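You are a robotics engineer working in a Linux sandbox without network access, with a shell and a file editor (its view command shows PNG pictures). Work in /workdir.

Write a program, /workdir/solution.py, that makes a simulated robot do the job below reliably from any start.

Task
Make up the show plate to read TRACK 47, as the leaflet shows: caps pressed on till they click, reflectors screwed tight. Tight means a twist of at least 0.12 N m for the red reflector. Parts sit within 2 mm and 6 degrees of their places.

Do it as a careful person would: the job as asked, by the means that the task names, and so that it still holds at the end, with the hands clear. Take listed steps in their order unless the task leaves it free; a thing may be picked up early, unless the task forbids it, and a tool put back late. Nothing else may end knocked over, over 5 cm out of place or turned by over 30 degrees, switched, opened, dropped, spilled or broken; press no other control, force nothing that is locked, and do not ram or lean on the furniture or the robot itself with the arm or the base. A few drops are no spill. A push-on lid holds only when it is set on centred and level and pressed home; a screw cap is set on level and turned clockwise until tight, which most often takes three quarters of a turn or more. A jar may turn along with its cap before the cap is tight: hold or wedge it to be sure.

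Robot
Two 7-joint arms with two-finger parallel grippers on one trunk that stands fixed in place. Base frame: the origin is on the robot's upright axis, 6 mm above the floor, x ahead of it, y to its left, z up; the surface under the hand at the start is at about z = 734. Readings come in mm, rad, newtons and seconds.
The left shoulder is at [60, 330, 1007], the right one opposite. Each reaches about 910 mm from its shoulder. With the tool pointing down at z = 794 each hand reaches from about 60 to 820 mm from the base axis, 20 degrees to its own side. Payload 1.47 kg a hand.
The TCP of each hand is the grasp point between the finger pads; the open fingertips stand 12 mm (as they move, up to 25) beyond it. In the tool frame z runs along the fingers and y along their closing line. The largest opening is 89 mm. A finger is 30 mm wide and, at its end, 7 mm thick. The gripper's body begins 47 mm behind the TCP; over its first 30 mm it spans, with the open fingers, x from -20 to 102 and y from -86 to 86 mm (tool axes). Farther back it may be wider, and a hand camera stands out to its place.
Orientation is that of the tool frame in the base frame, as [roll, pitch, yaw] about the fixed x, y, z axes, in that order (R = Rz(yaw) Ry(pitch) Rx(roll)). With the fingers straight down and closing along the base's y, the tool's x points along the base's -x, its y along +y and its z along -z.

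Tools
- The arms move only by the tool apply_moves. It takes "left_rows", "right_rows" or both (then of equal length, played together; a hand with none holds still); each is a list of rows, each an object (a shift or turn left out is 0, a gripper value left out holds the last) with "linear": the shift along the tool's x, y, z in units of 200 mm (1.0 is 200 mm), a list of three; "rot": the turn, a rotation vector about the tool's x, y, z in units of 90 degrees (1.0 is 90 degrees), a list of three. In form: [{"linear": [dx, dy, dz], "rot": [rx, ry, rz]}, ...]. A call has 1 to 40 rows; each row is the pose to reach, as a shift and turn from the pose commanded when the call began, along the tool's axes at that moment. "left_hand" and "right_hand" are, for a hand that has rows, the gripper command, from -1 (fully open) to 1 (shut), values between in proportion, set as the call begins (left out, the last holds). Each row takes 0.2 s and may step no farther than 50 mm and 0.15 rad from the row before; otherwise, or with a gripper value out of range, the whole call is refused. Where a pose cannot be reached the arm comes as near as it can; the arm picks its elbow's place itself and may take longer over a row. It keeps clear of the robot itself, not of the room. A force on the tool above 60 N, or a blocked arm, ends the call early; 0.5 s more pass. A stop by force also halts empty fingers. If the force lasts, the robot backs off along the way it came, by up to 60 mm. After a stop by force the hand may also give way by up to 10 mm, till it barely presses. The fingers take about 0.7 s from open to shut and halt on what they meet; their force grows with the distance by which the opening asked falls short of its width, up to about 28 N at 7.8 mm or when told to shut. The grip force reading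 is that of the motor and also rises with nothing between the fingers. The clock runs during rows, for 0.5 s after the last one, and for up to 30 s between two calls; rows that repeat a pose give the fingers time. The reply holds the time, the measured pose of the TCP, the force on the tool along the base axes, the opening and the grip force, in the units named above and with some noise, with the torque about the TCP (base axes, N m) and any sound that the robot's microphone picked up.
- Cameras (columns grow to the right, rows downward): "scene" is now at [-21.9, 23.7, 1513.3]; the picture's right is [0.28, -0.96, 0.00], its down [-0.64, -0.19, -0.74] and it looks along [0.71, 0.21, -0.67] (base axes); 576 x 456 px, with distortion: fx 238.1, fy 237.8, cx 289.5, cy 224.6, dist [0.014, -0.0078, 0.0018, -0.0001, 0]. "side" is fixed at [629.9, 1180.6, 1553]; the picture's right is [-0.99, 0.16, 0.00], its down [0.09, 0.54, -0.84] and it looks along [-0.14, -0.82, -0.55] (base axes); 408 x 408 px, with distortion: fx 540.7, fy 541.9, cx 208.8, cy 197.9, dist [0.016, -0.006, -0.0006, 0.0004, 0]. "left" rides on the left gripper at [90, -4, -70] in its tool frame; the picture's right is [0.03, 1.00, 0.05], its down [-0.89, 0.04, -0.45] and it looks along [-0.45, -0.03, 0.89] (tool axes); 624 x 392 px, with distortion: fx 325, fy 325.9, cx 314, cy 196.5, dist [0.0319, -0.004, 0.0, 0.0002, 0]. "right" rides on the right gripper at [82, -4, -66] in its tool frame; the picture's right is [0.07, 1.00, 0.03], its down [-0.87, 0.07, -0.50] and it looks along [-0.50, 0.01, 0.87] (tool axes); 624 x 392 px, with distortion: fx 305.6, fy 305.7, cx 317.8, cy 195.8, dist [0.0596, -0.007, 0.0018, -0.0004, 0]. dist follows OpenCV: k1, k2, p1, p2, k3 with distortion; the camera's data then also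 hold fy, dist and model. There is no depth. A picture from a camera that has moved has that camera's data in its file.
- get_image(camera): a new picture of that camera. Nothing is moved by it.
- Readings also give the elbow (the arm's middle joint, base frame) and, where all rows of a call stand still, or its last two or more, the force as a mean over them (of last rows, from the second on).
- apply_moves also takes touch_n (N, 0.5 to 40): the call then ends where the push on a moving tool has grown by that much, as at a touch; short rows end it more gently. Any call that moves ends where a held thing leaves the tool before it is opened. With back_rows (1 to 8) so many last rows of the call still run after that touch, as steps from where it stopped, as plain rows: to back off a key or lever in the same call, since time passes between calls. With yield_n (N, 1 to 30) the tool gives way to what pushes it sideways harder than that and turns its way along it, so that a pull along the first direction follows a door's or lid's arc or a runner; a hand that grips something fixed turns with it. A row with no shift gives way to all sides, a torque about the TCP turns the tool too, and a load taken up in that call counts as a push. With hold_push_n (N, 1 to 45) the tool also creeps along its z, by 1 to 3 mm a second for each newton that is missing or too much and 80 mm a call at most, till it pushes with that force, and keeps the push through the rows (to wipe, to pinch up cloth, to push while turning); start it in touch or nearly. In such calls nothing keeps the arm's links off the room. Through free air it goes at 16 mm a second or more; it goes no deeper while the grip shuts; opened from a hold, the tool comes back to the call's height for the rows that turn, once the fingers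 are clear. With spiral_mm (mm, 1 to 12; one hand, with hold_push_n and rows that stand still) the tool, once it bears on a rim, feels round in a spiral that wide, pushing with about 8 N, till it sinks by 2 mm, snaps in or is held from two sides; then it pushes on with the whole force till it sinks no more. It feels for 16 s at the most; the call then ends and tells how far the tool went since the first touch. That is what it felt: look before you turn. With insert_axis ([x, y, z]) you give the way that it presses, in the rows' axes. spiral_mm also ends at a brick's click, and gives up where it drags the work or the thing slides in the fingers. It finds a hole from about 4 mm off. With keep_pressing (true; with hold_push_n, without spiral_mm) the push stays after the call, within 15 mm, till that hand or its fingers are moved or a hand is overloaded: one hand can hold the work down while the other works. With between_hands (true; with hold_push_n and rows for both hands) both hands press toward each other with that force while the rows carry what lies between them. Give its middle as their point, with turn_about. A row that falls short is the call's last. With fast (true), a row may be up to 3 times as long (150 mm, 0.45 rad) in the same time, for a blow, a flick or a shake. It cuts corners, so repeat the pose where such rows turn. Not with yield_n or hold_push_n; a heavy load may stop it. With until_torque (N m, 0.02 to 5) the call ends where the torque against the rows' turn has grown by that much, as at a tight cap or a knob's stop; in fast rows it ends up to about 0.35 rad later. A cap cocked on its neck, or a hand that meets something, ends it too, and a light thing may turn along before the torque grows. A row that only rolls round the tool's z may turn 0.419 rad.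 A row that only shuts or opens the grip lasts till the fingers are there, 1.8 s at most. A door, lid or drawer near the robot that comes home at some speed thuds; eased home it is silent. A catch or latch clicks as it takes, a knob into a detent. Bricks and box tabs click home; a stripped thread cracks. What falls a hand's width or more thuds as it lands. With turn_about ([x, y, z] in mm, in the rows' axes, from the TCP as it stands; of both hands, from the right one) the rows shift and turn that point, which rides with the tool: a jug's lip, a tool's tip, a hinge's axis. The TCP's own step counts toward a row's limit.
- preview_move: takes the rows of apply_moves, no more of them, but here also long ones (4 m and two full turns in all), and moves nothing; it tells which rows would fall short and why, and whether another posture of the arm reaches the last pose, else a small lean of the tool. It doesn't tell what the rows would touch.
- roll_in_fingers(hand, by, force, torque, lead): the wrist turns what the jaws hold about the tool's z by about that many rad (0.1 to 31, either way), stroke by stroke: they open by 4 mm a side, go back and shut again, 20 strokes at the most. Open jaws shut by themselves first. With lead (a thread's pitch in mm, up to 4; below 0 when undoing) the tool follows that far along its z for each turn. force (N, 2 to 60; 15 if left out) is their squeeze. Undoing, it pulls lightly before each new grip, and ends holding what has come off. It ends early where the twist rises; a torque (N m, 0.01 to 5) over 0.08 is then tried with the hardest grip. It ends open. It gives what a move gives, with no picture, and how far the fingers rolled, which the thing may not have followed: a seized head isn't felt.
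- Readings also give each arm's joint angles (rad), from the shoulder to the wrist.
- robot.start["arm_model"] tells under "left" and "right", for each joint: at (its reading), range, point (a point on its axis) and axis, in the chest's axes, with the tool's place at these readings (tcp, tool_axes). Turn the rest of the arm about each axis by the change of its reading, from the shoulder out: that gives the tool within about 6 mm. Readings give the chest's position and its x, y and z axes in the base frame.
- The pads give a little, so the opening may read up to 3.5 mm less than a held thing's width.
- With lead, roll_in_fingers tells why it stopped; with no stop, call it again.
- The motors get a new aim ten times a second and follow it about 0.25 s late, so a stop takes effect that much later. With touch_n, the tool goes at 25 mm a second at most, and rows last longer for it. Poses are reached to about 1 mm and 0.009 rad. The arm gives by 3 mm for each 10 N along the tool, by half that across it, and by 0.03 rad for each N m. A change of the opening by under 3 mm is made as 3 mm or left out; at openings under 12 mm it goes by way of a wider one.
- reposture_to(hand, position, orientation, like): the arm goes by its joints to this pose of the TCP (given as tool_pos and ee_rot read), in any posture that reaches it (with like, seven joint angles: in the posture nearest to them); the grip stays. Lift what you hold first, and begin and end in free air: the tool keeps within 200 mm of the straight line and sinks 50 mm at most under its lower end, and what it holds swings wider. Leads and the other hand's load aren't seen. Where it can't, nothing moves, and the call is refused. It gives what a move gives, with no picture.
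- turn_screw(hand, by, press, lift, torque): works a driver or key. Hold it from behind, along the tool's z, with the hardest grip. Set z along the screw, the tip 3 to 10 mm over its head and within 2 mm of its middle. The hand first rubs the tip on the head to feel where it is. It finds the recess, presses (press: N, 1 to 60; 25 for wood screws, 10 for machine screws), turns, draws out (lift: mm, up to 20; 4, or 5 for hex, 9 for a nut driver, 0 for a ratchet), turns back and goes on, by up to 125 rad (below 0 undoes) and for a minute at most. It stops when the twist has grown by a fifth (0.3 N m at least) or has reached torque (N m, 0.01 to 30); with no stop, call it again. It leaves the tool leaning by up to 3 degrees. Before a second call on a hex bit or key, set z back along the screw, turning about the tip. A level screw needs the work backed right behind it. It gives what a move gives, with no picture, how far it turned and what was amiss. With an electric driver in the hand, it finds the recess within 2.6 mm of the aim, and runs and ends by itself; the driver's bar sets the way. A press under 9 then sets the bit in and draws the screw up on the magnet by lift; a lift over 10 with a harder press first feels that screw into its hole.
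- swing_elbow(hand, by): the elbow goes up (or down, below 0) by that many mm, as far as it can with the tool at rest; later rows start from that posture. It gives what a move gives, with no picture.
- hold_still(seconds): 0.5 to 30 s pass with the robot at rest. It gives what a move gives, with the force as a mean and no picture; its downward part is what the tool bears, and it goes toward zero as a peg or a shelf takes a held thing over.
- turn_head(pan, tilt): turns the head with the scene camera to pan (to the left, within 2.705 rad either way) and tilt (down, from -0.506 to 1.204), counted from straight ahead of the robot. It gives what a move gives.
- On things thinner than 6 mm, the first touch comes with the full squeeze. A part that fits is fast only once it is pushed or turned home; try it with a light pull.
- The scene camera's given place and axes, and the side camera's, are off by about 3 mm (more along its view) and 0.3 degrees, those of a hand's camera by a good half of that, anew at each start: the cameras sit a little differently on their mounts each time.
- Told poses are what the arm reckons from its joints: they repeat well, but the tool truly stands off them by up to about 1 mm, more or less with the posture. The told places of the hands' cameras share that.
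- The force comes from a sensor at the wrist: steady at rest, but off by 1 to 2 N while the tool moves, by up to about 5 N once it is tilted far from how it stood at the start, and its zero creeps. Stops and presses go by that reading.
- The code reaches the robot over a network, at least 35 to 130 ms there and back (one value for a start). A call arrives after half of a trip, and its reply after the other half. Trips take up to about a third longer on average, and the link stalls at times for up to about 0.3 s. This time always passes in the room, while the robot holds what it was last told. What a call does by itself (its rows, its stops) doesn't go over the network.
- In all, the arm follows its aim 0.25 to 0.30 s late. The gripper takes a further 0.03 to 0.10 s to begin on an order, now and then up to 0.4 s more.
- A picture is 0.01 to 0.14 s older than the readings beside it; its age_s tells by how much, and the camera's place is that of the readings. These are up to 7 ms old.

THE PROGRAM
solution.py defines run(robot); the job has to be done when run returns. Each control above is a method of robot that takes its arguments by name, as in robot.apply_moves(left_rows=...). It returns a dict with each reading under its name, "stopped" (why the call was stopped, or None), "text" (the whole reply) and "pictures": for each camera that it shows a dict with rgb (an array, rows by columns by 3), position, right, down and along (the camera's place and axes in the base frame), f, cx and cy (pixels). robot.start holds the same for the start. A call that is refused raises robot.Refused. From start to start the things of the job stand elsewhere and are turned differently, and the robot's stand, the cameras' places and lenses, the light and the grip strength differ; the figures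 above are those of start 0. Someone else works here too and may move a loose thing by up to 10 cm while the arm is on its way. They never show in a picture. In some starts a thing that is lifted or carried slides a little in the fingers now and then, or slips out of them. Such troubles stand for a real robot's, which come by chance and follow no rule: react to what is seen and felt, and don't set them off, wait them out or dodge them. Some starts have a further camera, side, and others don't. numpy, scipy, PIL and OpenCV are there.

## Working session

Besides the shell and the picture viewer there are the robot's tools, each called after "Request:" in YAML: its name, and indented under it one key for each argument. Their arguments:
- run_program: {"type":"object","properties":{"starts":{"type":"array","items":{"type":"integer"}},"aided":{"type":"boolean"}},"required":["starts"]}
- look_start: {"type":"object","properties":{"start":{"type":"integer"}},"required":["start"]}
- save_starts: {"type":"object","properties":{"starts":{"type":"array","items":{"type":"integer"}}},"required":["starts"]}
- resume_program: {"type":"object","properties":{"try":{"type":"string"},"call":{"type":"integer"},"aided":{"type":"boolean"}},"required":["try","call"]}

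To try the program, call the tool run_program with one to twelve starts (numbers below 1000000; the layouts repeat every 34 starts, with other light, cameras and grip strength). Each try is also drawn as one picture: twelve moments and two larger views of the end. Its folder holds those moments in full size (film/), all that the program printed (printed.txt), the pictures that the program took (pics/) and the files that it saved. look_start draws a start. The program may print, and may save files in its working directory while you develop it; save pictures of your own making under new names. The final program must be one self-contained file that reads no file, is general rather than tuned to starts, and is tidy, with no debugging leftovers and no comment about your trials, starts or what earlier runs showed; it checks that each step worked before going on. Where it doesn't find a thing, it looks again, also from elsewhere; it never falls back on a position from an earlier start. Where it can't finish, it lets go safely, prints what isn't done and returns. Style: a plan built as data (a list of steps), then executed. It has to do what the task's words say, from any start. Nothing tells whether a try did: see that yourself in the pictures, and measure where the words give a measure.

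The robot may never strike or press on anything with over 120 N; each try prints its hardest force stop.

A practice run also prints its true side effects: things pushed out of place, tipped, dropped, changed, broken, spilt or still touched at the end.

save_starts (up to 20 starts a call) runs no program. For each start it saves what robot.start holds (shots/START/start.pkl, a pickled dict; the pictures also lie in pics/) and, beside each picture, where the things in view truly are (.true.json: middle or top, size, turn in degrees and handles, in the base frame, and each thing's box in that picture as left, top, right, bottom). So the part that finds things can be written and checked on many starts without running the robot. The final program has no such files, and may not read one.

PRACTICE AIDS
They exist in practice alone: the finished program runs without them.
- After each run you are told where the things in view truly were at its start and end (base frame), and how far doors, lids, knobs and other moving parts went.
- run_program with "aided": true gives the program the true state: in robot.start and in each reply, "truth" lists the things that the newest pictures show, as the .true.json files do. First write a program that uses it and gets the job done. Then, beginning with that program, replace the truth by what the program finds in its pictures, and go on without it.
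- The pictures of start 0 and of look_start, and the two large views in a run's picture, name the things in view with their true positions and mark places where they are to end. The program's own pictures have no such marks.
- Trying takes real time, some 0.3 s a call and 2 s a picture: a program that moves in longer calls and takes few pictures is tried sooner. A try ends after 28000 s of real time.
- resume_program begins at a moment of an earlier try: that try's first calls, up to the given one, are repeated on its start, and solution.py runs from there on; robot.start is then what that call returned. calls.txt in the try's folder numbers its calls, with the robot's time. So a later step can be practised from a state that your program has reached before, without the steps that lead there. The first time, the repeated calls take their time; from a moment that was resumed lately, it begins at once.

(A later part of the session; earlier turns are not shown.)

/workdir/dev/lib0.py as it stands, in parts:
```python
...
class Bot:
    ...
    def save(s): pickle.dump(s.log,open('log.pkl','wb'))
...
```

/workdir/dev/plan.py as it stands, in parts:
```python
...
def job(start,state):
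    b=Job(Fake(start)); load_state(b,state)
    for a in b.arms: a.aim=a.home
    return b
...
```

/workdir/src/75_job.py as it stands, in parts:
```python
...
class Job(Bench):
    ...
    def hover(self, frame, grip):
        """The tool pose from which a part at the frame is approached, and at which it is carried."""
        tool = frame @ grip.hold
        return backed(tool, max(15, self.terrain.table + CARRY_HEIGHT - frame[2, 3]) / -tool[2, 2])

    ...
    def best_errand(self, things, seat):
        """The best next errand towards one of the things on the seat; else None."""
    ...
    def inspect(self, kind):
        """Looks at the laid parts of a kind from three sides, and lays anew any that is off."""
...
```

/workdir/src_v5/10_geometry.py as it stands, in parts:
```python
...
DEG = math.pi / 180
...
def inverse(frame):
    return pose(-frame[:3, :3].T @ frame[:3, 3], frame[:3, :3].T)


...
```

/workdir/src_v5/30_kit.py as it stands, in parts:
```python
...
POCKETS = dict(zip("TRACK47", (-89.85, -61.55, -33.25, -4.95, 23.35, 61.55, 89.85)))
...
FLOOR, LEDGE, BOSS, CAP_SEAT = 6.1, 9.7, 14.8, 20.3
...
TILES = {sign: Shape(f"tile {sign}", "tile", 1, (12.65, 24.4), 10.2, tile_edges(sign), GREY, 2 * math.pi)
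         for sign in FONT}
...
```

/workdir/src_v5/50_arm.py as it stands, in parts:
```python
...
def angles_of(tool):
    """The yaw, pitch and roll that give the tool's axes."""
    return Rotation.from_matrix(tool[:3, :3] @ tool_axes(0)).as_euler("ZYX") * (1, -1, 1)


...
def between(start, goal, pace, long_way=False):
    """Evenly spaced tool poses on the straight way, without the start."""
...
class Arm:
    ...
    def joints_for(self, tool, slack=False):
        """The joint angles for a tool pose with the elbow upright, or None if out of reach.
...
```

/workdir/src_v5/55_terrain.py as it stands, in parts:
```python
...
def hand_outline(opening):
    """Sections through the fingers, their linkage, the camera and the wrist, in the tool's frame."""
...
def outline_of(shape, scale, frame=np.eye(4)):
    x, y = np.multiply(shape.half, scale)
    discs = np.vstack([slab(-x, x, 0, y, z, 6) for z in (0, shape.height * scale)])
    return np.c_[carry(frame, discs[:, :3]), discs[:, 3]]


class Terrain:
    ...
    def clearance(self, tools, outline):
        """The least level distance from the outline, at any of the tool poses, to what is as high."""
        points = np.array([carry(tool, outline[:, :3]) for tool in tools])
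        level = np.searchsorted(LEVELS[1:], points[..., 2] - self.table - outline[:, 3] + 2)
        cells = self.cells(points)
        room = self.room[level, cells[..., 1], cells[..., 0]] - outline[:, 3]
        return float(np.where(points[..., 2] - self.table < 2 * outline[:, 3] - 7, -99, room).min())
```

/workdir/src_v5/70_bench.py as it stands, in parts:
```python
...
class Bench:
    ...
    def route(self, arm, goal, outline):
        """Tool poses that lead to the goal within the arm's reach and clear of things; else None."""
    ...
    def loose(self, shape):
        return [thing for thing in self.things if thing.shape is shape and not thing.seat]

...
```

Request:
run_program:
  starts: [134,205,207,214,217,228,231,234]
  aided: false

```text
start 134: the program ran to its end; ended at 1209 s after 645 calls; force stops 0; side effects: none; picture: runs/048_start134/film.png
truly, at the start (base frame, mm): letter t tile middle [406.0, 74.0, 741.0], turned 65.0 degrees; letter r tile middle [638.0, 184.0, 741.0], turned 84.0 degrees; letter a tile middle [712.0, 7.0, 741.0], turned 67.0 degrees; letter c tile middle [876.0, 259.0, 741.0], turned 57.0 degrees; letter k tile middle [772.0, 303.0, 741.0], turned -29.0 degrees; figure four tile middle [706.0, -174.0, 741.0], turned -173.0 degrees; figure seven tile middle [454.0, 208.0, 741.0], turned -171.0 degrees; clamp rail middle [448.0, -25.0, 742.0], turned -108.0 degrees; clamp rail middle [772.0, -49.0, 742.0], turned -83.0 degrees; black push cap middle [507.0, -176.0, 742.0], turned -21.0 degrees; black push cap middle [643.0, -339.0, 742.0], turned 0.0 degrees; black push cap middle [695.0, -379.0, 742.0], turned 128.0 degrees; black push cap middle [652.0, -196.0, 742.0], turned 49.0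 degrees; red reflector middle [558.0, -347.0, 745.0], turned 73.0 degrees; red reflector middle [758.0, -256.0, 745.0], turned 105.0 degrees; figure one tile middle [532.0, 217.0, 741.0], turned -141.0 degrees
truly, at the end (base frame, mm): letter t tile middle [597.0, 38.0, 748.0], turned -91.0 degrees; letter r tile middle [596.0, 11.0, 748.0], turned -91.0 degrees; letter a tile middle [596.0, -17.0, 748.0], turned -91.0 degrees; letter c tile middle [595.0, -44.0, 748.0], turned -91.0 degrees; letter k tile middle [595.0, -72.0, 748.0], turned -91.0 degrees; figure four tile middle [594.0, -109.0, 748.0], turned -91.0 degrees; figure seven tile middle [593.0, -137.0, 748.0], turned -91.0 degrees; clamp rail middle [625.0, -50.0, 751.0], turned -91.0 degrees; clamp rail middle [564.0, -49.0, 751.0], turned -91.0 degrees; black push cap middle [624.0, -126.0, 763.0], turned -23.0 degrees; black push cap middle [566.0, 27.0, 763.0], turned 43.0 degrees; black push cap middle [627.0, 26.0, 763.0], turned 172.0 degrees; black push cap middle [563.0, -125.0, 763.0], turned 48.0 degrees; red reflector middle [597.0, 67.0, 759.0], turned -56.0 degrees; red reflector middle [593.0, -166.0, 759.0], turned -24.0 degrees; purple bolt pot middle [534.0, 393.0, 768.0], turned -70.0 degrees
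Done: the plate reads TRACK 47.

start 205: the program ran to its end; ended at 1200 s after 646 calls; force stops 0; side effects: none; picture: runs/048_start205/film.png
truly, at the start (base frame, mm): letter t tile middle [427.0, 360.0, 736.0], turned 143.0 degrees; letter r tile middle [406.0, 266.0, 736.0], turned 77.0 degrees; letter a tile middle [424.0, 105.0, 736.0], turned -141.0 degrees; letter c tile middle [708.0, 352.0, 736.0], turned -28.0 degrees; letter k tile middle [586.0, 399.0, 736.0], turned 4.0 degrees; figure four tile middle [682.0, 185.0, 736.0], turned -79.0 degrees; figure seven tile middle [738.0, 250.0, 736.0], turned 150.0 degrees; clamp rail middle [665.0, 30.0, 736.0], turned -83.0 degrees; clamp rail middle [763.0, 5.0, 736.0], turned 92.0 degrees; black push cap middle [553.0, -280.0, 737.0], turned -169.0 degrees; black push cap middle [815.0, -238.0, 737.0], turned -152.0 degrees; black push cap middle [698.0, -105.0, 737.0], turned 129.0 degrees; black push cap middle [462.0, -211.0, 737.0], turned 52.0 degrees; red reflector middle [683.0, -345.0, 739.0], turned 37.0 degrees; red reflector middle [580.0, -225.0, 739.0], turned 152.0 degrees; figure one tile middle [506.0, 255.0, 736.0], turned -84.0 degrees
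truly, at the end (base frame, mm): letter t tile middle [584.0, 100.0, 742.0], turned -90.0 degrees; letter r tile middle [584.0, 72.0, 742.0], turned -90.0 degrees; letter a tile middle [584.0, 43.0, 742.0], turned -90.0 degrees; letter c tile middle [584.0, 15.0, 742.0], turned -90.0 degrees; letter k tile middle [585.0, -13.0, 742.0], turned -90.0 degrees; figure four tile middle [585.0, -51.0, 742.0], turned -90.0 degrees; figure seven tile middle [585.0, -79.0, 742.0], turned -90.0 degrees; clamp rail middle [616.0, 10.0, 746.0], turned -90.0 degrees; clamp rail middle [553.0, 10.0, 746.0], turned 90.0 degrees; black push cap middle [616.0, 89.0, 758.0], turned -124.0 degrees; black push cap middle [553.0, 88.0, 758.0], turned 36.0 degrees; red reflector middle [585.0, -110.0, 754.0], turned 57.0 degrees; red reflector middle [585.0, 131.0, 754.0], turned 37.0 degrees; figure one tile middle [506.0, 255.0, 736.0], turned -84.0 degrees; letter p tile middle [578.0, 296.0, 736.0], turned -113.0 degrees; purple bolt pot middle [521.0, 436.0, 758.0], turned -139.0 degrees
Done: the plate reads TRACK 47.

start 207: the program ran to its end; ended at 1161 s after 618 calls; force stops 0; side effects: none; picture: runs/048_start207/film.png
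truly, at the start (base frame, mm): letter t tile middle [633.0, 237.0, 742.0], turned -117.0 degrees; letter r tile middle [443.0, -53.0, 742.0], turned 119.0 degrees; letter a tile middle [408.0, 347.0, 742.0], turned -45.0 degrees; letter c tile middle [791.0, 250.0, 742.0], turned 137.0 degrees; letter k tile middle [436.0, 244.0, 742.0], turned 106.0 degrees; figure four tile middle [555.0, 353.0, 742.0], turned -108.0 degrees; figure seven tile middle [736.0, 318.0, 742.0], turned 44.0 degrees; clamp rail middle [670.0, -35.0, 742.0], turned -77.0 degrees; clamp rail middle [730.0, 23.0, 742.0], turned -81.0 degrees; black push cap middle [442.0, -143.0, 743.0], turned 93.0 degrees; black push cap middle [736.0, -134.0, 743.0], turned 67.0 degrees; black push cap middle [709.0, -48.0, 743.0], turned 123.0 degrees; black push cap middle [582.0, -363.0, 743.0], turned 162.0 degrees; red reflector middle [609.0, -258.0, 746.0], turned -35.0 degrees; red reflector middle [525.0, -268.0, 746.0], turned 12.0 degrees; figure one tile middle [529.0, 283.0, 742.0], turned -39.0 degrees
truly, at the end (base frame, mm): letter t tile middle [571.0, 62.0, 749.0], turned -87.0 degrees; letter r tile middle [572.0, 33.0, 749.0], turned -88.0 degrees; letter a tile middle [573.0, 4.0, 749.0], turned -87.0 degrees; letter c tile middle [575.0, -25.0, 749.0], turned -87.0 degrees; letter k tile middle [576.0, -53.0, 749.0], turned -87.0 degrees; figure four tile middle [578.0, -92.0, 749.0], turned -87.0 degrees; figure seven tile middle [579.0, -121.0, 749.0], turned -88.0 degrees; clamp rail middle [607.0, -28.0, 752.0], turned -88.0 degrees; clamp rail middle [543.0, -31.0, 752.0], turned -88.0 degrees; black push cap middle [603.0, 51.0, 764.0], turned 96.0 degrees; black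 push cap middle [547.0, -111.0, 764.0], turned 25.0 degrees; black push cap middle [610.0, -108.0, 764.0], turned 125.0 degrees; black push cap middle [540.0, 49.0, 764.0], turned -151.0 degrees; red reflector middle [569.0, 93.0, 761.0], turned 68.0 degrees; red reflector middle [580.0, -152.0, 761.0], turned -155.0 degrees; figure one tile middle [529.0, 283.0, 742.0], turned -39.0 degrees
Once more, since the tile C has moved.
Done: the plate reads TRACK 47.

start 214: the program ran to its end; ended at 1131 s after 629 calls; force stops 0; side effects: none; picture: runs/048_start214/film.png
truly, at the start (base frame, mm): letter t tile middle [683.0, 71.0, 750.0], turned 15.0 degrees; letter r tile middle [421.0, 205.0, 750.0], turned 60.0 degrees; letter a tile middle [439.0, -49.0, 750.0], turned -3.0 degrees; letter c tile middle [682.0, 160.0, 750.0], turned -67.0 degrees; letter k tile middle [513.0, -138.0, 750.0], turned 2.0 degrees; figure four tile middle [854.0, 221.0, 750.0], turned -169.0 degrees; figure seven tile middle [763.0, 188.0, 750.0], turned -45.0 degrees; clamp rail middle [742.0, -103.0, 750.0], turned -103.0 degrees; clamp rail middle [690.0, -419.0, 750.0], turned 71.0 degrees; black push cap middle [509.0, -324.0, 751.0], turned 55.0 degrees; black push cap middle [622.0, -491.0, 751.0], turned 3.0 degrees; black push cap middle [571.0, -459.0, 751.0], turned -140.0 degrees; black push cap middle [747.0, -264.0, 751.0], turned 4.0 degrees; red reflector middle [451.0, -179.0, 754.0], turned -128.0 degrees; red reflector middle [649.0, -318.0, 754.0], turned 32.0 degrees; figure one tile middle [550.0, 153.0, 750.0], turned -147.0 degrees
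truly, at the end (base frame, mm): letter t tile middle [617.0, -13.0, 757.0], turned -88.0 degrees; letter r tile middle [618.0, -42.0, 757.0], turned -88.0 degrees; letter a tile middle [619.0, -70.0, 757.0], turned -88.0 degrees; letter c tile middle [620.0, -98.0, 757.0], turned -88.0 degrees; letter k tile middle [621.0, -126.0, 757.0], turned -88.0 degrees; figure four tile middle [622.0, -164.0, 757.0], turned -88.0 degrees; figure seven tile middle [622.0, -193.0, 757.0], turned -88.0 degrees; clamp rail middle [589.0, -103.0, 760.0], turned -88.0 degrees; clamp rail middle [651.0, -102.0, 760.0], turned 92.0 degrees; black push cap middle [591.0, -182.0, 772.0], turned 57.0 degrees; black push cap middle [649.0, -24.0, 772.0], turned 50.0 degrees; black push cap middle [586.0, -26.0, 772.0], turned -93.0 degrees; black push cap middle [654.0, -180.0, 772.0], turned 6.0 degrees; red reflector middle [616.0, 17.0, 768.0], turned 83.0 degrees; red reflector middle [624.0, -223.0, 768.0], turned -118.0 degrees; purple bolt pot middle [575.0, 336.0, 775.0], turned -168.0 degrees
Once more, since the tile 7 has slid in the fingers.
Done: the plate reads TRACK 47.

start 217: the program ran to its end; ended at 1381 s after 702 calls; force stops 0; side effects: none; picture: runs/048_start217/film.png
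truly, at the start (base frame, mm): letter t tile middle [389.0, 126.0, 736.0], turned -150.0 degrees; letter r tile middle [634.0, 265.0, 736.0], turned -171.0 degrees; letter a tile middle [729.0, 431.0, 736.0], turned -14.0 degrees; letter c tile middle [476.0, 323.0, 736.0], turned -133.0 degrees; letter k tile middle [563.0, 452.0, 736.0], turned 170.0 degrees; figure four tile middle [733.0, 319.0, 736.0], turned 141.0 degrees; figure seven tile middle [410.0, 347.0, 736.0], turned 5.0 degrees; clamp rail middle [699.0, 75.0, 736.0], turned -84.0 degrees; clamp rail middle [590.0, -152.0, 736.0], turned 163.0 degrees; black push cap middle [781.0, -13.0, 737.0], turned 140.0 degrees; black push cap middle [744.0, -94.0, 737.0], turned 133.0 degrees; black push cap middle [532.0, -271.0, 737.0], turned -138.0 degrees; black push cap middle [671.0, -231.0, 737.0], turned -54.0 degrees; red reflector middle [454.0, 45.0, 740.0], turned -154.0 degrees; red reflector middle [472.0, -15.0, 740.0], turned 132.0 degrees; figure one tile middle [551.0, 297.0, 736.0], turned -75.0 degrees
truly, at the end (base frame, mm): letter t tile middle [617.0, 144.0, 743.0], turned -85.0 degrees; letter r tile middle [619.0, 117.0, 743.0], turned -85.0 degrees; letter a tile middle [621.0, 89.0, 743.0], turned -85.0 degrees; letter c tile middle [624.0, 61.0, 743.0], turned -85.0 degrees; letter k tile middle [626.0, 33.0, 743.0], turned -85.0 degrees; figure four tile middle [629.0, -4.0, 743.0], turned -85.0 degrees; figure seven tile middle [632.0, -32.0, 743.0], turned -85.0 degrees; clamp rail middle [594.0, 54.0, 746.0], turned -85.0 degrees; clamp rail middle [655.0, 59.0, 746.0], turned 95.0 degrees; black push cap middle [648.0, 135.0, 758.0], turned 54.0 degrees; black push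 cap middle [601.0, -23.0, 758.0], turned 48.0 degrees; black push cap middle [662.0, -17.0, 758.0], turned -49.0 degrees; red reflector middle [614.0, 174.0, 754.0], turned 86.0 degrees; red reflector middle [635.0, -61.0, 754.0], turned 11.0 degrees; figure one tile middle [551.0, 297.0, 736.0], turned -75.0 degrees; purple bolt pot middle [497.0, 498.0, 760.0], turned -64.0 degrees
Once more, since the part slipped from the left hand.
Once more, since the part slipped from the left hand.
Once more, since the part slipped from the left hand.
Once more, since the part slipped from the left hand.
Once more, since the left hand finds no free way.
Done: the plate reads TRACK 47.

start 228: the program ran to its end; ended at 1182 s after 628 calls; force stops 0; side effects: none; picture: runs/048_start228/film.png
truly, at the start (base frame, mm): letter t tile middle [851.0, 68.0, 736.0], turned 50.0 degrees; letter r tile middle [710.0, 27.0, 736.0], turned 137.0 degrees; letter a tile middle [498.0, 293.0, 736.0], turned -22.0 degrees; letter c tile middle [650.0, 70.0, 736.0], turned -57.0 degrees; letter k tile middle [760.0, 127.0, 736.0], turned 87.0 degrees; figure four tile middle [479.0, 185.0, 736.0], turned 122.0 degrees; figure seven tile middle [619.0, 309.0, 736.0], turned 79.0 degrees; clamp rail middle [653.0, -107.0, 736.0], turned -85.0 degrees; clamp rail middle [711.0, -144.0, 736.0], turned 95.0 degrees; black push cap middle [436.0, -256.0, 737.0], turned -93.0 degrees; black push cap middle [521.0, -351.0, 737.0], turned 102.0 degrees; black push cap middle [414.0, -207.0, 737.0], turned -75.0 degrees; black push cap middle [567.0, -316.0, 737.0], turned -95.0 degrees; red reflector middle [485.0, -289.0, 739.0], turned 179.0 degrees; red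 reflector middle [441.0, -141.0, 739.0], turned -13.0 degrees; show plate back middle [570.0, -109.0, 746.0], turned -92.0 degrees
truly, at the end (base frame, mm): letter t tile middle [574.0, -20.0, 743.0], turned -92.0 degrees; letter r tile middle [573.0, -48.0, 743.0], turned -92.0 degrees; letter a tile middle [572.0, -76.0, 743.0], turned -92.0 degrees; letter c tile middle [571.0, -104.0, 743.0], turned -92.0 degrees; letter k tile middle [570.0, -132.0, 743.0], turned -92.0 degrees; figure four tile middle [568.0, -170.0, 743.0], turned -92.0 degrees; figure seven tile middle [567.0, -198.0, 743.0], turned -92.0 degrees; clamp rail middle [539.0, -108.0, 746.0], turned -92.0 degrees; clamp rail middle [602.0, -110.0, 746.0], turned 88.0 degrees; black push cap middle [536.0, -185.0, 758.0], turned -95.0 degrees; black push cap middle [599.0, -188.0, 758.0], turned -77.0 degrees; black push cap middle [543.0, -30.0, 758.0], turned -53.0 degrees; red reflector middle [566.0, -228.0, 754.0], turned 93.0 degrees; red reflector middle [575.0, 11.0, 754.0], turned -97.0 degrees; purple bolt pot middle [552.0, 359.0, 761.0], turned -119.0 degrees; gold bolt pot middle [507.0, 436.0, 761.0], turned 9.0 degrees
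Once more, since the left hand finds no free way.
Done: the plate reads TRACK 47.

start 231: the program ran to its end; ended at 1316 s after 733 calls; force stops 0; side effects: none; picture: runs/048_start231/film.png
truly, at the start (base frame, mm): letter t tile middle [424.0, 5.0, 752.0], turned 7.0 degrees; letter r tile middle [569.0, 278.0, 752.0], turned -47.0 degrees; letter a tile middle [670.0, 301.0, 752.0], turned 160.0 degrees; letter c tile middle [760.0, 42.0, 752.0], turned 165.0 degrees; letter k tile middle [754.0, 134.0, 752.0], turned 36.0 degrees; figure four tile middle [798.0, 179.0, 752.0], turned -143.0 degrees; figure seven tile middle [465.0, 219.0, 752.0], turned -51.0 degrees; clamp rail middle [687.0, -84.0, 753.0], turned -97.0 degrees; clamp rail middle [732.0, -122.0, 753.0], turned -97.0 degrees; black push cap middle [608.0, -321.0, 753.0], turned -96.0 degrees; black push cap middle [696.0, -259.0, 753.0], turned 72.0 degrees; black push cap middle [712.0, 47.0, 753.0], turned -20.0 degrees; black push cap middle [499.0, -318.0, 753.0], turned 40.0 degrees; red reflector middle [370.0, -272.0, 756.0], turned -4.0 degrees; red reflector middle [447.0, -407.0, 756.0], turned 156.0 degrees; figure one tile middle [607.0, 148.0, 752.0], turned -157.0 degrees
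truly, at the end (base frame, mm): letter t tile middle [604.0, -4.0, 759.0], turned -95.0 degrees; letter r tile middle [601.0, -33.0, 759.0], turned -95.0 degrees; letter a tile middle [599.0, -61.0, 759.0], turned -95.0 degrees; letter c tile middle [596.0, -89.0, 759.0], turned -95.0 degrees; letter k tile middle [594.0, -117.0, 759.0], turned -95.0 degrees; figure four tile middle [590.0, -155.0, 759.0], turned -95.0 degrees; figure seven tile middle [588.0, -184.0, 759.0], turned -95.0 degrees; clamp rail middle [627.0, -97.0, 762.0], turned -95.0 degrees; clamp rail middle [565.0, -91.0, 762.0], turned -95.0 degrees; black push cap middle [634.0, -19.0, 774.0], turned -56.0 degrees; black push cap middle [620.0, -175.0, 774.0], turned 67.0 degrees; black push cap middle [558.0, -169.0, 774.0], turned -116.0 degrees; red reflector middle [585.0, -214.0, 771.0], turned -174.0 degrees; red reflector middle [606.0, 26.0, 771.0], turned 30.0 degrees; purple bolt pot middle [602.0, 342.0, 775.0], turned -150.0 degrees; letter p tile middle [623.0, 220.0, 752.0], turned -124.0 degrees
Once more, since the left hand finds no free way.
Done: the plate reads TRACK 47.

start 234: the program ran to its end; ended at 1229 s after 692 calls; force stops 0; side effects: none; picture: runs/048_start234/film.png
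truly, at the start (base frame, mm): letter t tile middle [626.0, 436.0, 751.0], turned 97.0 degrees; letter r tile middle [339.0, 321.0, 751.0], turned -89.0 degrees; letter a tile middle [759.0, 358.0, 751.0], turned 23.0 degrees; letter c tile middle [709.0, 316.0, 751.0], turned -168.0 degrees; letter k tile middle [418.0, 290.0, 751.0], turned -64.0 degrees; figure four tile middle [518.0, 193.0, 751.0], turned 113.0 degrees; figure seven tile middle [716.0, 407.0, 751.0], turned 138.0 degrees; clamp rail middle [691.0, 146.0, 751.0], turned 102.0 degrees; clamp rail middle [809.0, 23.0, 751.0], turned -93.0 degrees; black push cap middle [455.0, -192.0, 752.0], turned -33.0 degrees; black push cap middle [742.0, -262.0, 752.0], turned 77.0 degrees; black push cap middle [493.0, 151.0, 752.0], turned 130.0 degrees; black push cap middle [545.0, -134.0, 752.0], turned -2.0 degrees; red reflector middle [685.0, -200.0, 754.0], turned 31.0 degrees; red reflector middle [429.0, 67.0, 754.0], turned 57.0 degrees; purple bolt pot middle [505.0, 506.0, 774.0], turned -158.0 degrees
truly, at the end (base frame, mm): letter t tile middle [608.0, 140.0, 757.0], turned -85.0 degrees; letter r tile middle [610.0, 113.0, 757.0], turned -86.0 degrees; letter a tile middle [612.0, 86.0, 757.0], turned -85.0 degrees; letter c tile middle [614.0, 58.0, 757.0], turned -85.0 degrees; letter k tile middle [616.0, 31.0, 757.0], turned -85.0 degrees; figure four tile middle [619.0, -6.0, 757.0], turned -85.0 degrees; figure seven tile middle [621.0, -34.0, 757.0], turned -85.0 degrees; clamp rail middle [645.0, 56.0, 760.0], turned 95.0 degrees; clamp rail middle [584.0, 51.0, 760.0], turned -86.0 degrees; black push cap middle [651.0, -20.0, 772.0], turned -29.0 degrees; black push cap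 middle [590.0, -25.0, 772.0], turned 82.0 degrees; black push cap middle [638.0, 131.0, 772.0], turned 134.0 degrees; black push cap middle [578.0, 126.0, 772.0], turned -88.0 degrees; red reflector middle [624.0, -63.0, 769.0], turned 136.0 degrees; red reflector middle [605.0, 169.0, 769.0], turned 163.0 degrees; figure one tile middle [580.0, 271.0, 751.0], turned -110.0 degrees
Once more, since the part slipped from the left hand.
Once more, since the part slipped from the left hand.
Done: the plate reads TRACK 47.
```

```bash
cd /workdir; ls runs/048_start134 | grep -v state; ls runs/048_start134/film; for r in runs/048_*; do echo $r snaps $(grep -c 'snap' $r/log.txt) twists $(grep REFL $r/log.txt | awk '{print $3}' | tr '\n' ' ') other: $(grep -o 'heard: [a-z ]*' $r/log.txt | sort | uniq -c | tr '\n' ' ') $(grep -c leant $r/log.txt); done; python3 -c "
from PIL import Image
print(Image.open('runs/048_start134/film.png').size)"
```

```text
calls.pkl
calls.txt
film
film.png
log.txt
pics
printed.txt
solution.py
00_0s.png
01_44s.png
02_88s.png
03_127s.png
04_198s.png
05_282s.png
06_356s.png
07_494s.png
08_682s.png
09_844s.png
10_1034s.png
11_1209s.png
runs/048_start134 snaps 4 twists 0.36 0.53 other: 4 heard: snap 0
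runs/048_start205 snaps 4 twists 0.31 0.52 other: 4 heard: snap 0
runs/048_start207 snaps 4 twists 0.33 0.39 other: 4 heard: snap 0
runs/048_start214 snaps 4 twists 0.34 0.36 other: 4 heard: snap 0
runs/048_start217 snaps 4 twists 0.33 0.32 other: 4 heard: snap 0
runs/048_start228 snaps 4 twists 0.33 0.41 other: 4 heard: snap 0
runs/048_start231 snaps 4 twists 0.34 0.32 other: 4 heard: snap 0
runs/048_start234 snaps 4 twists 0.27 0.3 other: 4 heard: snap 0
(1280, 1000)
```

View /workdir/runs/048_start205/film.png

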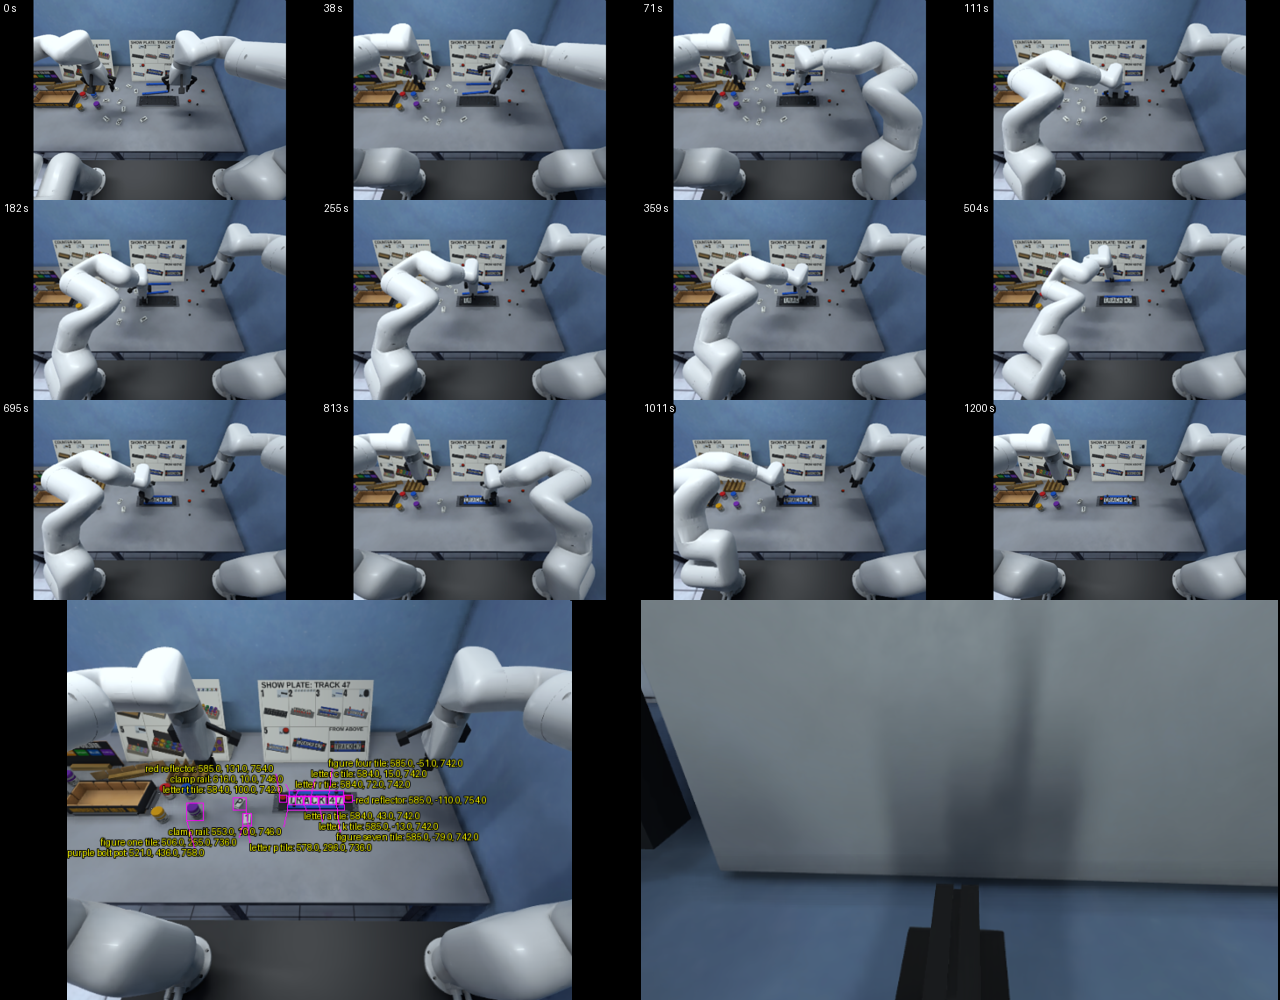

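```bash
cd /workdir && cat > dev/ends.py <<'P'
import sys,glob
from PIL import Image, ImageDraw
runs=sorted(glob.glob(f'/workdir/runs/{sys.argv[1]}_*'))
W,H=312,196
im=Image.new('RGB',(W*4,H*((len(runs)+1)//2)))
for i,r in enumerate(runs):
    p=[f for f in sorted(glob.glob(r+'/pics/*.png')) if 'left' in f or 'right' in f]
    a=Image.open(p[-2]).resize((W,H))
    f=Image.open(sorted(glob.glob(r+'/film/*.png'))[-1]).convert('RGB')
    import numpy as np, cv2
    x=np.float32(f); g=x.mean(2)
    red=(x[...,0]>1.8*x[...,1]+10)&(x[...,0]>1.6*x[...,2]+10)
    blue=(x[...,2]>1.9*x[...,0]+10)
    s=cv2.blur(np.float32(red),(101,25))**.5*cv2.blur(np.float32(blue),(61,25))*cv2.blur(np.float32(g<50),(101,35))
    _,_,_,(cx,cy)=cv2.minMaxLoc(s)
    b=f.crop((cx-78,cy-49,cx+78,cy+49)).resize((W,H),Image.LANCZOS)
    X,Y=(i%2)*2*W,(i//2)*H
    im.paste(a,(X,Y)); im.paste(b,(X+W,Y)); ImageDraw.Draw(im).text((X+3,Y+3),r.split('/')[-1],fill='yellow')
im.save('/workdir/dev/ends.png')
P
python3 dev/ends.py 048
```

```text
(no output)
```

View /workdir/dev/ends.png

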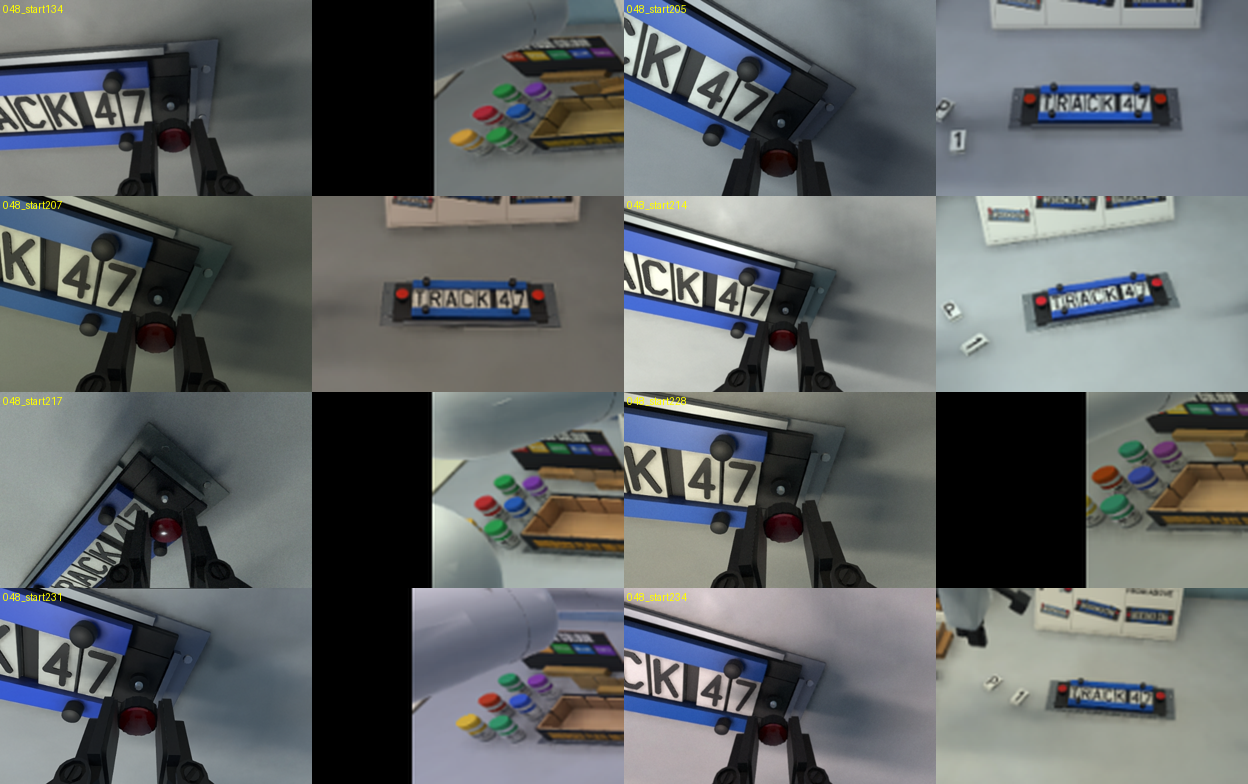

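```bash
cd /workdir && cat > dev/ends.py <<'P'
import sys,glob
import numpy as np, cv2
from PIL import Image, ImageDraw
runs=sorted(glob.glob(f'/workdir/runs/{sys.argv[1]}_*'))
W,H=320,140
im=Image.new('RGB',(W*4,H*((len(runs)+3)//4)))
for i,r in enumerate(runs):
    f=Image.open(sorted(glob.glob(r+'/film/*.png'))[-1]).convert('RGB')
    x=np.float32(f); g=x.mean(2)
    blue=(x[...,2]>1.9*x[...,0]+10)
    green=(x[...,1]>1.3*x[...,0]+10)&(x[...,1]>1.2*x[...,2])
    s=cv2.blur(np.float32(blue),(61,25))*cv2.blur(np.float32(g<50),(101,35))*(cv2.blur(np.float32(green),(101,61))<0.002)*cv2.blur(np.abs(cv2.Sobel(g,5,1,0)),(61,9))**2
    s[:,:150]=0; s[:160]=0
    _,_,_,(cx,cy)=cv2.minMaxLoc(s)
    b=f.crop((cx-64,cy-28,cx+64,cy+28)).resize((W,H),Image.LANCZOS)
    X,Y=(i%4)*W,(i//4)*H
    im.paste(b,(X,Y)); ImageDraw.Draw(im).text((X+3,Y+3),r.split('/')[-1],fill='yellow')
im.save('/workdir/dev/ends.png')
P
python3 dev/ends.py 048; for s in 217 228 231; do echo "--- $s"; W=190 dev/E 048_start$s | grep -B5 -A4 "no free way"; done
```

```text
--- 217
 = found [('rail', '[688.01 82.02 731.27] [0. 0. -81.7]')] glimpses []
 = take rail left STAGE [688.01 82.02 731.27] [0. 0. -81.7] grip [180. -40. 11.] [83. 4. 32.] -> [531.5 47.61 731.53] [0. 0. 95.3]
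 sight9 rail 0.99 [-0.48 0.09 0.02] [0. 0. -0.] at [688. 82.5 731.5]
 gap[take] rail -0.43
 sight1 rail 0.77 [0.18 -0.05 0.01] [0. 0. 0.1] at [688. 82.3 731.5]
!! TROUBLE the left hand finds no free way 
 gap[touch_table] rail 2.31
 >look_about [699. 158. 732.]
 settle rail [707.16 160.79 731.1] [0. 0. -86.7] low -0.4 share 1.00/421
 = found [('rail', '[707.16 160.8 731.1] [0. 0. -86.7]')] glimpses []
--- 228
== tile T (-89.85, 0, 6.1) call 76
 = take tile T left STAGE [850.9 67.73 731.16] [0. 0. 50.6] grip [90. -40. -0.] [0. 16. 30.] -> [479.31 -15.58 731.15] [0. -0. 177.8]
 sight9 tile 0.99 [0.56 0.24 -0.04] [0. 0. 0.] at [851.1 68.3 731.1]
 gap[touch_table] tile -0.16
 sight1 tile 0.94 [0.09 -0.12 -0.06] [0. 0. -0.1] at [851.2 68.3 731.]
!! TROUBLE the left hand finds no free way 
 gap[set_down] tile -0.60
 >look_about [479. -16. 731.]
 settle tile T [479.64 -15.69 731.2] [0. 0. 177.7] low 0.0 share 0.95/501
 = found [('tile T', '[479.64 -15.69 731.2] [0. 0. 177.7]')] glimpses []
--- 231
== tile A (-33.25, 0, 6.1) call 141
 = take tile A left STAGE [670.33 299.63 747.3] [0. 0. 160.] grip [90. -40. -0.] [0. 16. 30.] -> [499.96 -86.66 747.31] [0. 0. -5.]
 sight9 tile 0.98 [0.31 0.64 -0.04] [0. 0. -0.] at [669.8 299.1 747.3]
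 gap[touch_table] tile 0.36
 sight1 tile 0.95 [-0.03 0.08 -0.08] [0. 0. 0.1] at [669.8 299. 747.6]
!! TROUBLE the left hand finds no free way 
 gap[touch_table] tile 11.06
 >look_about [645. 231. 757.]
 settle tile A [645.06 231.86 753.95] [13.8 -3.9 161.5] low -0.0 share 0.98/579
 = found [('tile A', '[645.06 231.85 754.02] [13.8 -3.9 161.5]')] glimpses []
```

View /workdir/dev/ends.png

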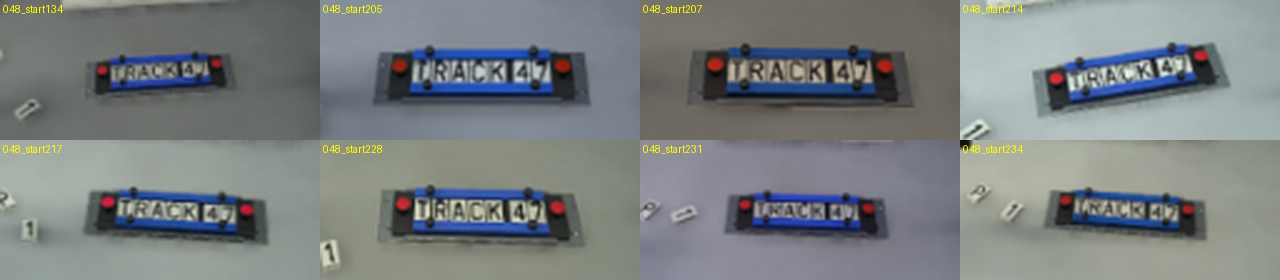

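```bash
cd /workdir && cat dev/st.py | head -60; grep -n -A22 "sight1 tile 0.95 \[-0.03" runs/048_start231/log.txt | cut -c1-200 | head -40
```

```text
from held import *
def test(d,st,ns,sh,near=None,verbose=False):
    b=bench(d,st or last_state(d)); V=[view(b,n) for n in ns]; table=b.plates[V[0].arm][2,3]
    for v,n in zip(V,ns):
        for h in hints(v,table,b.scale):
            if h.shape is sh:
                t=time.time(); f=settle(V,h,table,b.scale,()); m=middle_of(sh,f.pose,b.scale)
                print('  ',n,sh.name,m.round(1),'tilt',round(tilt_of(f.pose)/DEG),'z',f.pose[:3,2].round(2),'low',round(lowest_of(sh,f.pose,b.scale)-table,1),round(f.share,2),f.count,round(time.time()-t,1))
    return b,V
if __name__=='__main__':
    st='runs/027_start8/state76.pkl'
    test('runs/028_start8',st,(38,40,44),CAP); test('runs/028_start8',st,(88,90,92),REFLECTOR)
191:  sight1 tile 0.95 [-0.03  0.08 -0.08] [0.  0.  0.1] at [669.8 299.  747.6]
192-   #152 256.0 apply l 2  [664.7, 284.5, 776.6] F[1.1, -1.6, -0.7] Tz0.15 w32.0 q3=196.9 
193-   #153 258.1 apply l 3 {'left_hand': 0.52} [664.7, 284.4, 776.7] F[1.2, -1.4, -0.7] Tz0.15 w25.6 q3=196.9 
194-   #154 260.1 apply l 7  [652.4, 250.6, 818.3] F[1.4, -1.3, -0.7] Tz0.18 w25.6 q3=195.0 
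195-!! TROUBLE the left hand finds no free way 
196-   #155 261.4 apply l 3  [648.6, 238.9, 833.4] F[1.1, -1.4, -1.2] Tz0.16 w25.6 q3=194.0 
197-   #156 262.7 apply l 3  [644.5, 227.0, 848.8] F[0.9, -1.4, -1.2] Tz0.12 w25.6 q3=194.1 
198-   #157 264.1 apply l 3  [639.7, 215.8, 864.0] F[1.2, -1.6, -0.9] Tz0.16 w25.6 q3=195.1 
199-   #158 268.4 apply l 17 {'touch_n': 2.5} [639.9, 215.7, 786.8] F[0.8, -1.1, -0.3] Tz0.14 w25.6 q3=177.1 row 17: touch
200-   #159 269.4 apply l 2  [640.3, 215.6, 786.8] F[-0.1, -1.1, 3.2] Tz0.15 w25.6 q3=177.1 
201-  gap[touch_table] tile 11.06
202-   #160 270.1 apply l 1  [640.3, 215.6, 786.8] F[1.2, -1.1, -0.4] Tz0.14 w25.6 q3=177.1 
203-   #161 271.5 apply l 3 {'left_hand': 0.27} [640.3, 215.6, 786.8] F[1.0, -1.3, -0.8] Tz0.14 w32.0 q3=177.1 
204-   #162 273.2 apply l 6  [630.6, 190.0, 818.8] F[1.2, -1.3, -1.0] Tz0.16 w32.0 q3=176.8 
205-  >look_about [645. 231. 757.]
206-   #163 274.2 repos l 0  [630.8, 190.0, 818.9] F[1.2, -1.6, -1.0] Tz0.17 w32.0 q3=192.1 
207-   #164 277.8 apply l 15  [638.9, 221.6, 858.7] F[1.0, -0.8, -0.9] Tz0.03 w32.0 q3=333.1 
208-   #165 279.2 repos l 0  [640.0, 223.0, 858.1] F[0.9, -0.6, -1.0] Tz0.02 w32.0 q3=278.0 
209-   #166 282.8 apply l 15  [648.6, 254.1, 897.2] F[0.4, -0.4, -0.4] Tz0.01 w32.0 q3=303.1 
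210-   #167 pic
211-   #168 286.8 apply l 17  [620.6, 234.6, 897.2] F[0.6, -0.5, -0.5] Tz0.0 w32.0 q3=276.9 
212-   #169 pic
213-   #170 290.9 apply l 17  [640.2, 206.6, 897.2] F[0.0, -0.5, -0.1] Tz0.01 w32.0 q3=242.9 
```

```bash
cd /workdir/dev && cat plan.py | head -40; cat > t20.py <<'P'
from st import *
j=job('runs/048_start231','runs/048_start231/state141.pkl') if 0 else None
import inspect; print(inspect.getsource(job))
P
cd .. && python3 dev/t20.py
```

```text
from zoom import *
class Fake:
    class Refused(Exception): pass
    def __init__(s,start): s.start=pickle.load(open(f'/workdir/shots/{start}/start.pkl','rb'))
def job(start,state):
    b=Job(Fake(start)); load_state(b,state)
    for a in b.arms: a.aim=a.home
    return b
def show(b,name='dev/m1.png',k=3,y=(-450,550),x=(300,1000)):
    h=b.terrain.heights.copy()
    for t in b.things:
        m,top=b.terrain.footprint(box_of(t.shape,t.pose,b.scale)); h[m]=top+60
    m,_=b.terrain.footprint(box_of(PLATE,b.plate,b.scale)); h[m&(h==0)]=5
    im=np.ascontiguousarray(hmap(h)); g=np.rot90(b.terrain.grid)
    r=(g[:,0,0]>x[0])&(g[:,0,0]<x[1]); c=(g[0,:,1]>y[0])&(g[0,:,1]<y[1])
    im=cv2.resize(im[r][:,c],None,fx=k,fy=k,interpolation=cv2.INTER_NEAREST)
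    if name: cv2.imwrite(name,im)
    return im
def job(start,state):
    b=Job(Fake(start)); load_state(b,state)
    for a in b.arms: a.aim=a.home
    return b
```

```bash
cd /workdir && cat > dev/t20.py <<'P'
from st import *
for lay,state,sh,seat in ((27,'runs/048_start231/state141.pkl',TILES['A'],(POCKETS['A'],0,FLOOR)),(24,'runs/048_start228/state76.pkl',TILES['T'],(POCKETS['T'],0,FLOOR))):
    j=job(lay,state)
    e=j.best_errand(j.loose(sh),seat)
    a=e.arm; a.aim=j.hover(e.thing.pose,e.grip); goal=j.hover(e.target,e.grip)
    print('from',a.aim[:3,3].round(),(angles_of(a.aim)/DEG).round(),a.joints_for(a.aim).round(2)); print('to',goal[:3,3].round(),(angles_of(goal)/DEG).round(),a.joints_for(goal).round(2))
    outline=np.vstack([hand_outline(e.grip.width),outline_of(sh,j.scale,inverse(e.grip.hold))])
    for lw in (False,True):
        P=between(a.aim,goal,25,lw)
        print(lw,''.join('.' if a.joints_for(t,True) is not None else 'X' for t in P), round(j.terrain.clearance(P,outline)))
    print(j.route(a,goal,outline) is not None)
P
python3 dev/t20.py
```

```text
from [653. 252. 819.] [-110.  -40.    0.] [ 0.35  0.63  0.    1.69 -0.86  1.02  2.09]
to [504. -36. 819.] [ 85. -40.   0.] [ 0.53  0.45  0.    2.02  1.15  0.69 -1.99]
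False ......XXXXXXXXXXXXXXXXXXX.. 60
True ........XXXXXXXXXX............. 54
False
from [812. 100. 803.] [141. -40.   0.] [ 0.27  0.98  0.    1.28  0.88  0.34 -1.  ]
to [477. -66. 803.] [-92. -40.  -0.] [ 0.94  1.07  0.    0.92 -0.41  1.72  2.53]
False .XXXXXX.............. 25
True ...........XXXXXXXXXXXXXXXXXXXXXXXX.. 18
True
```

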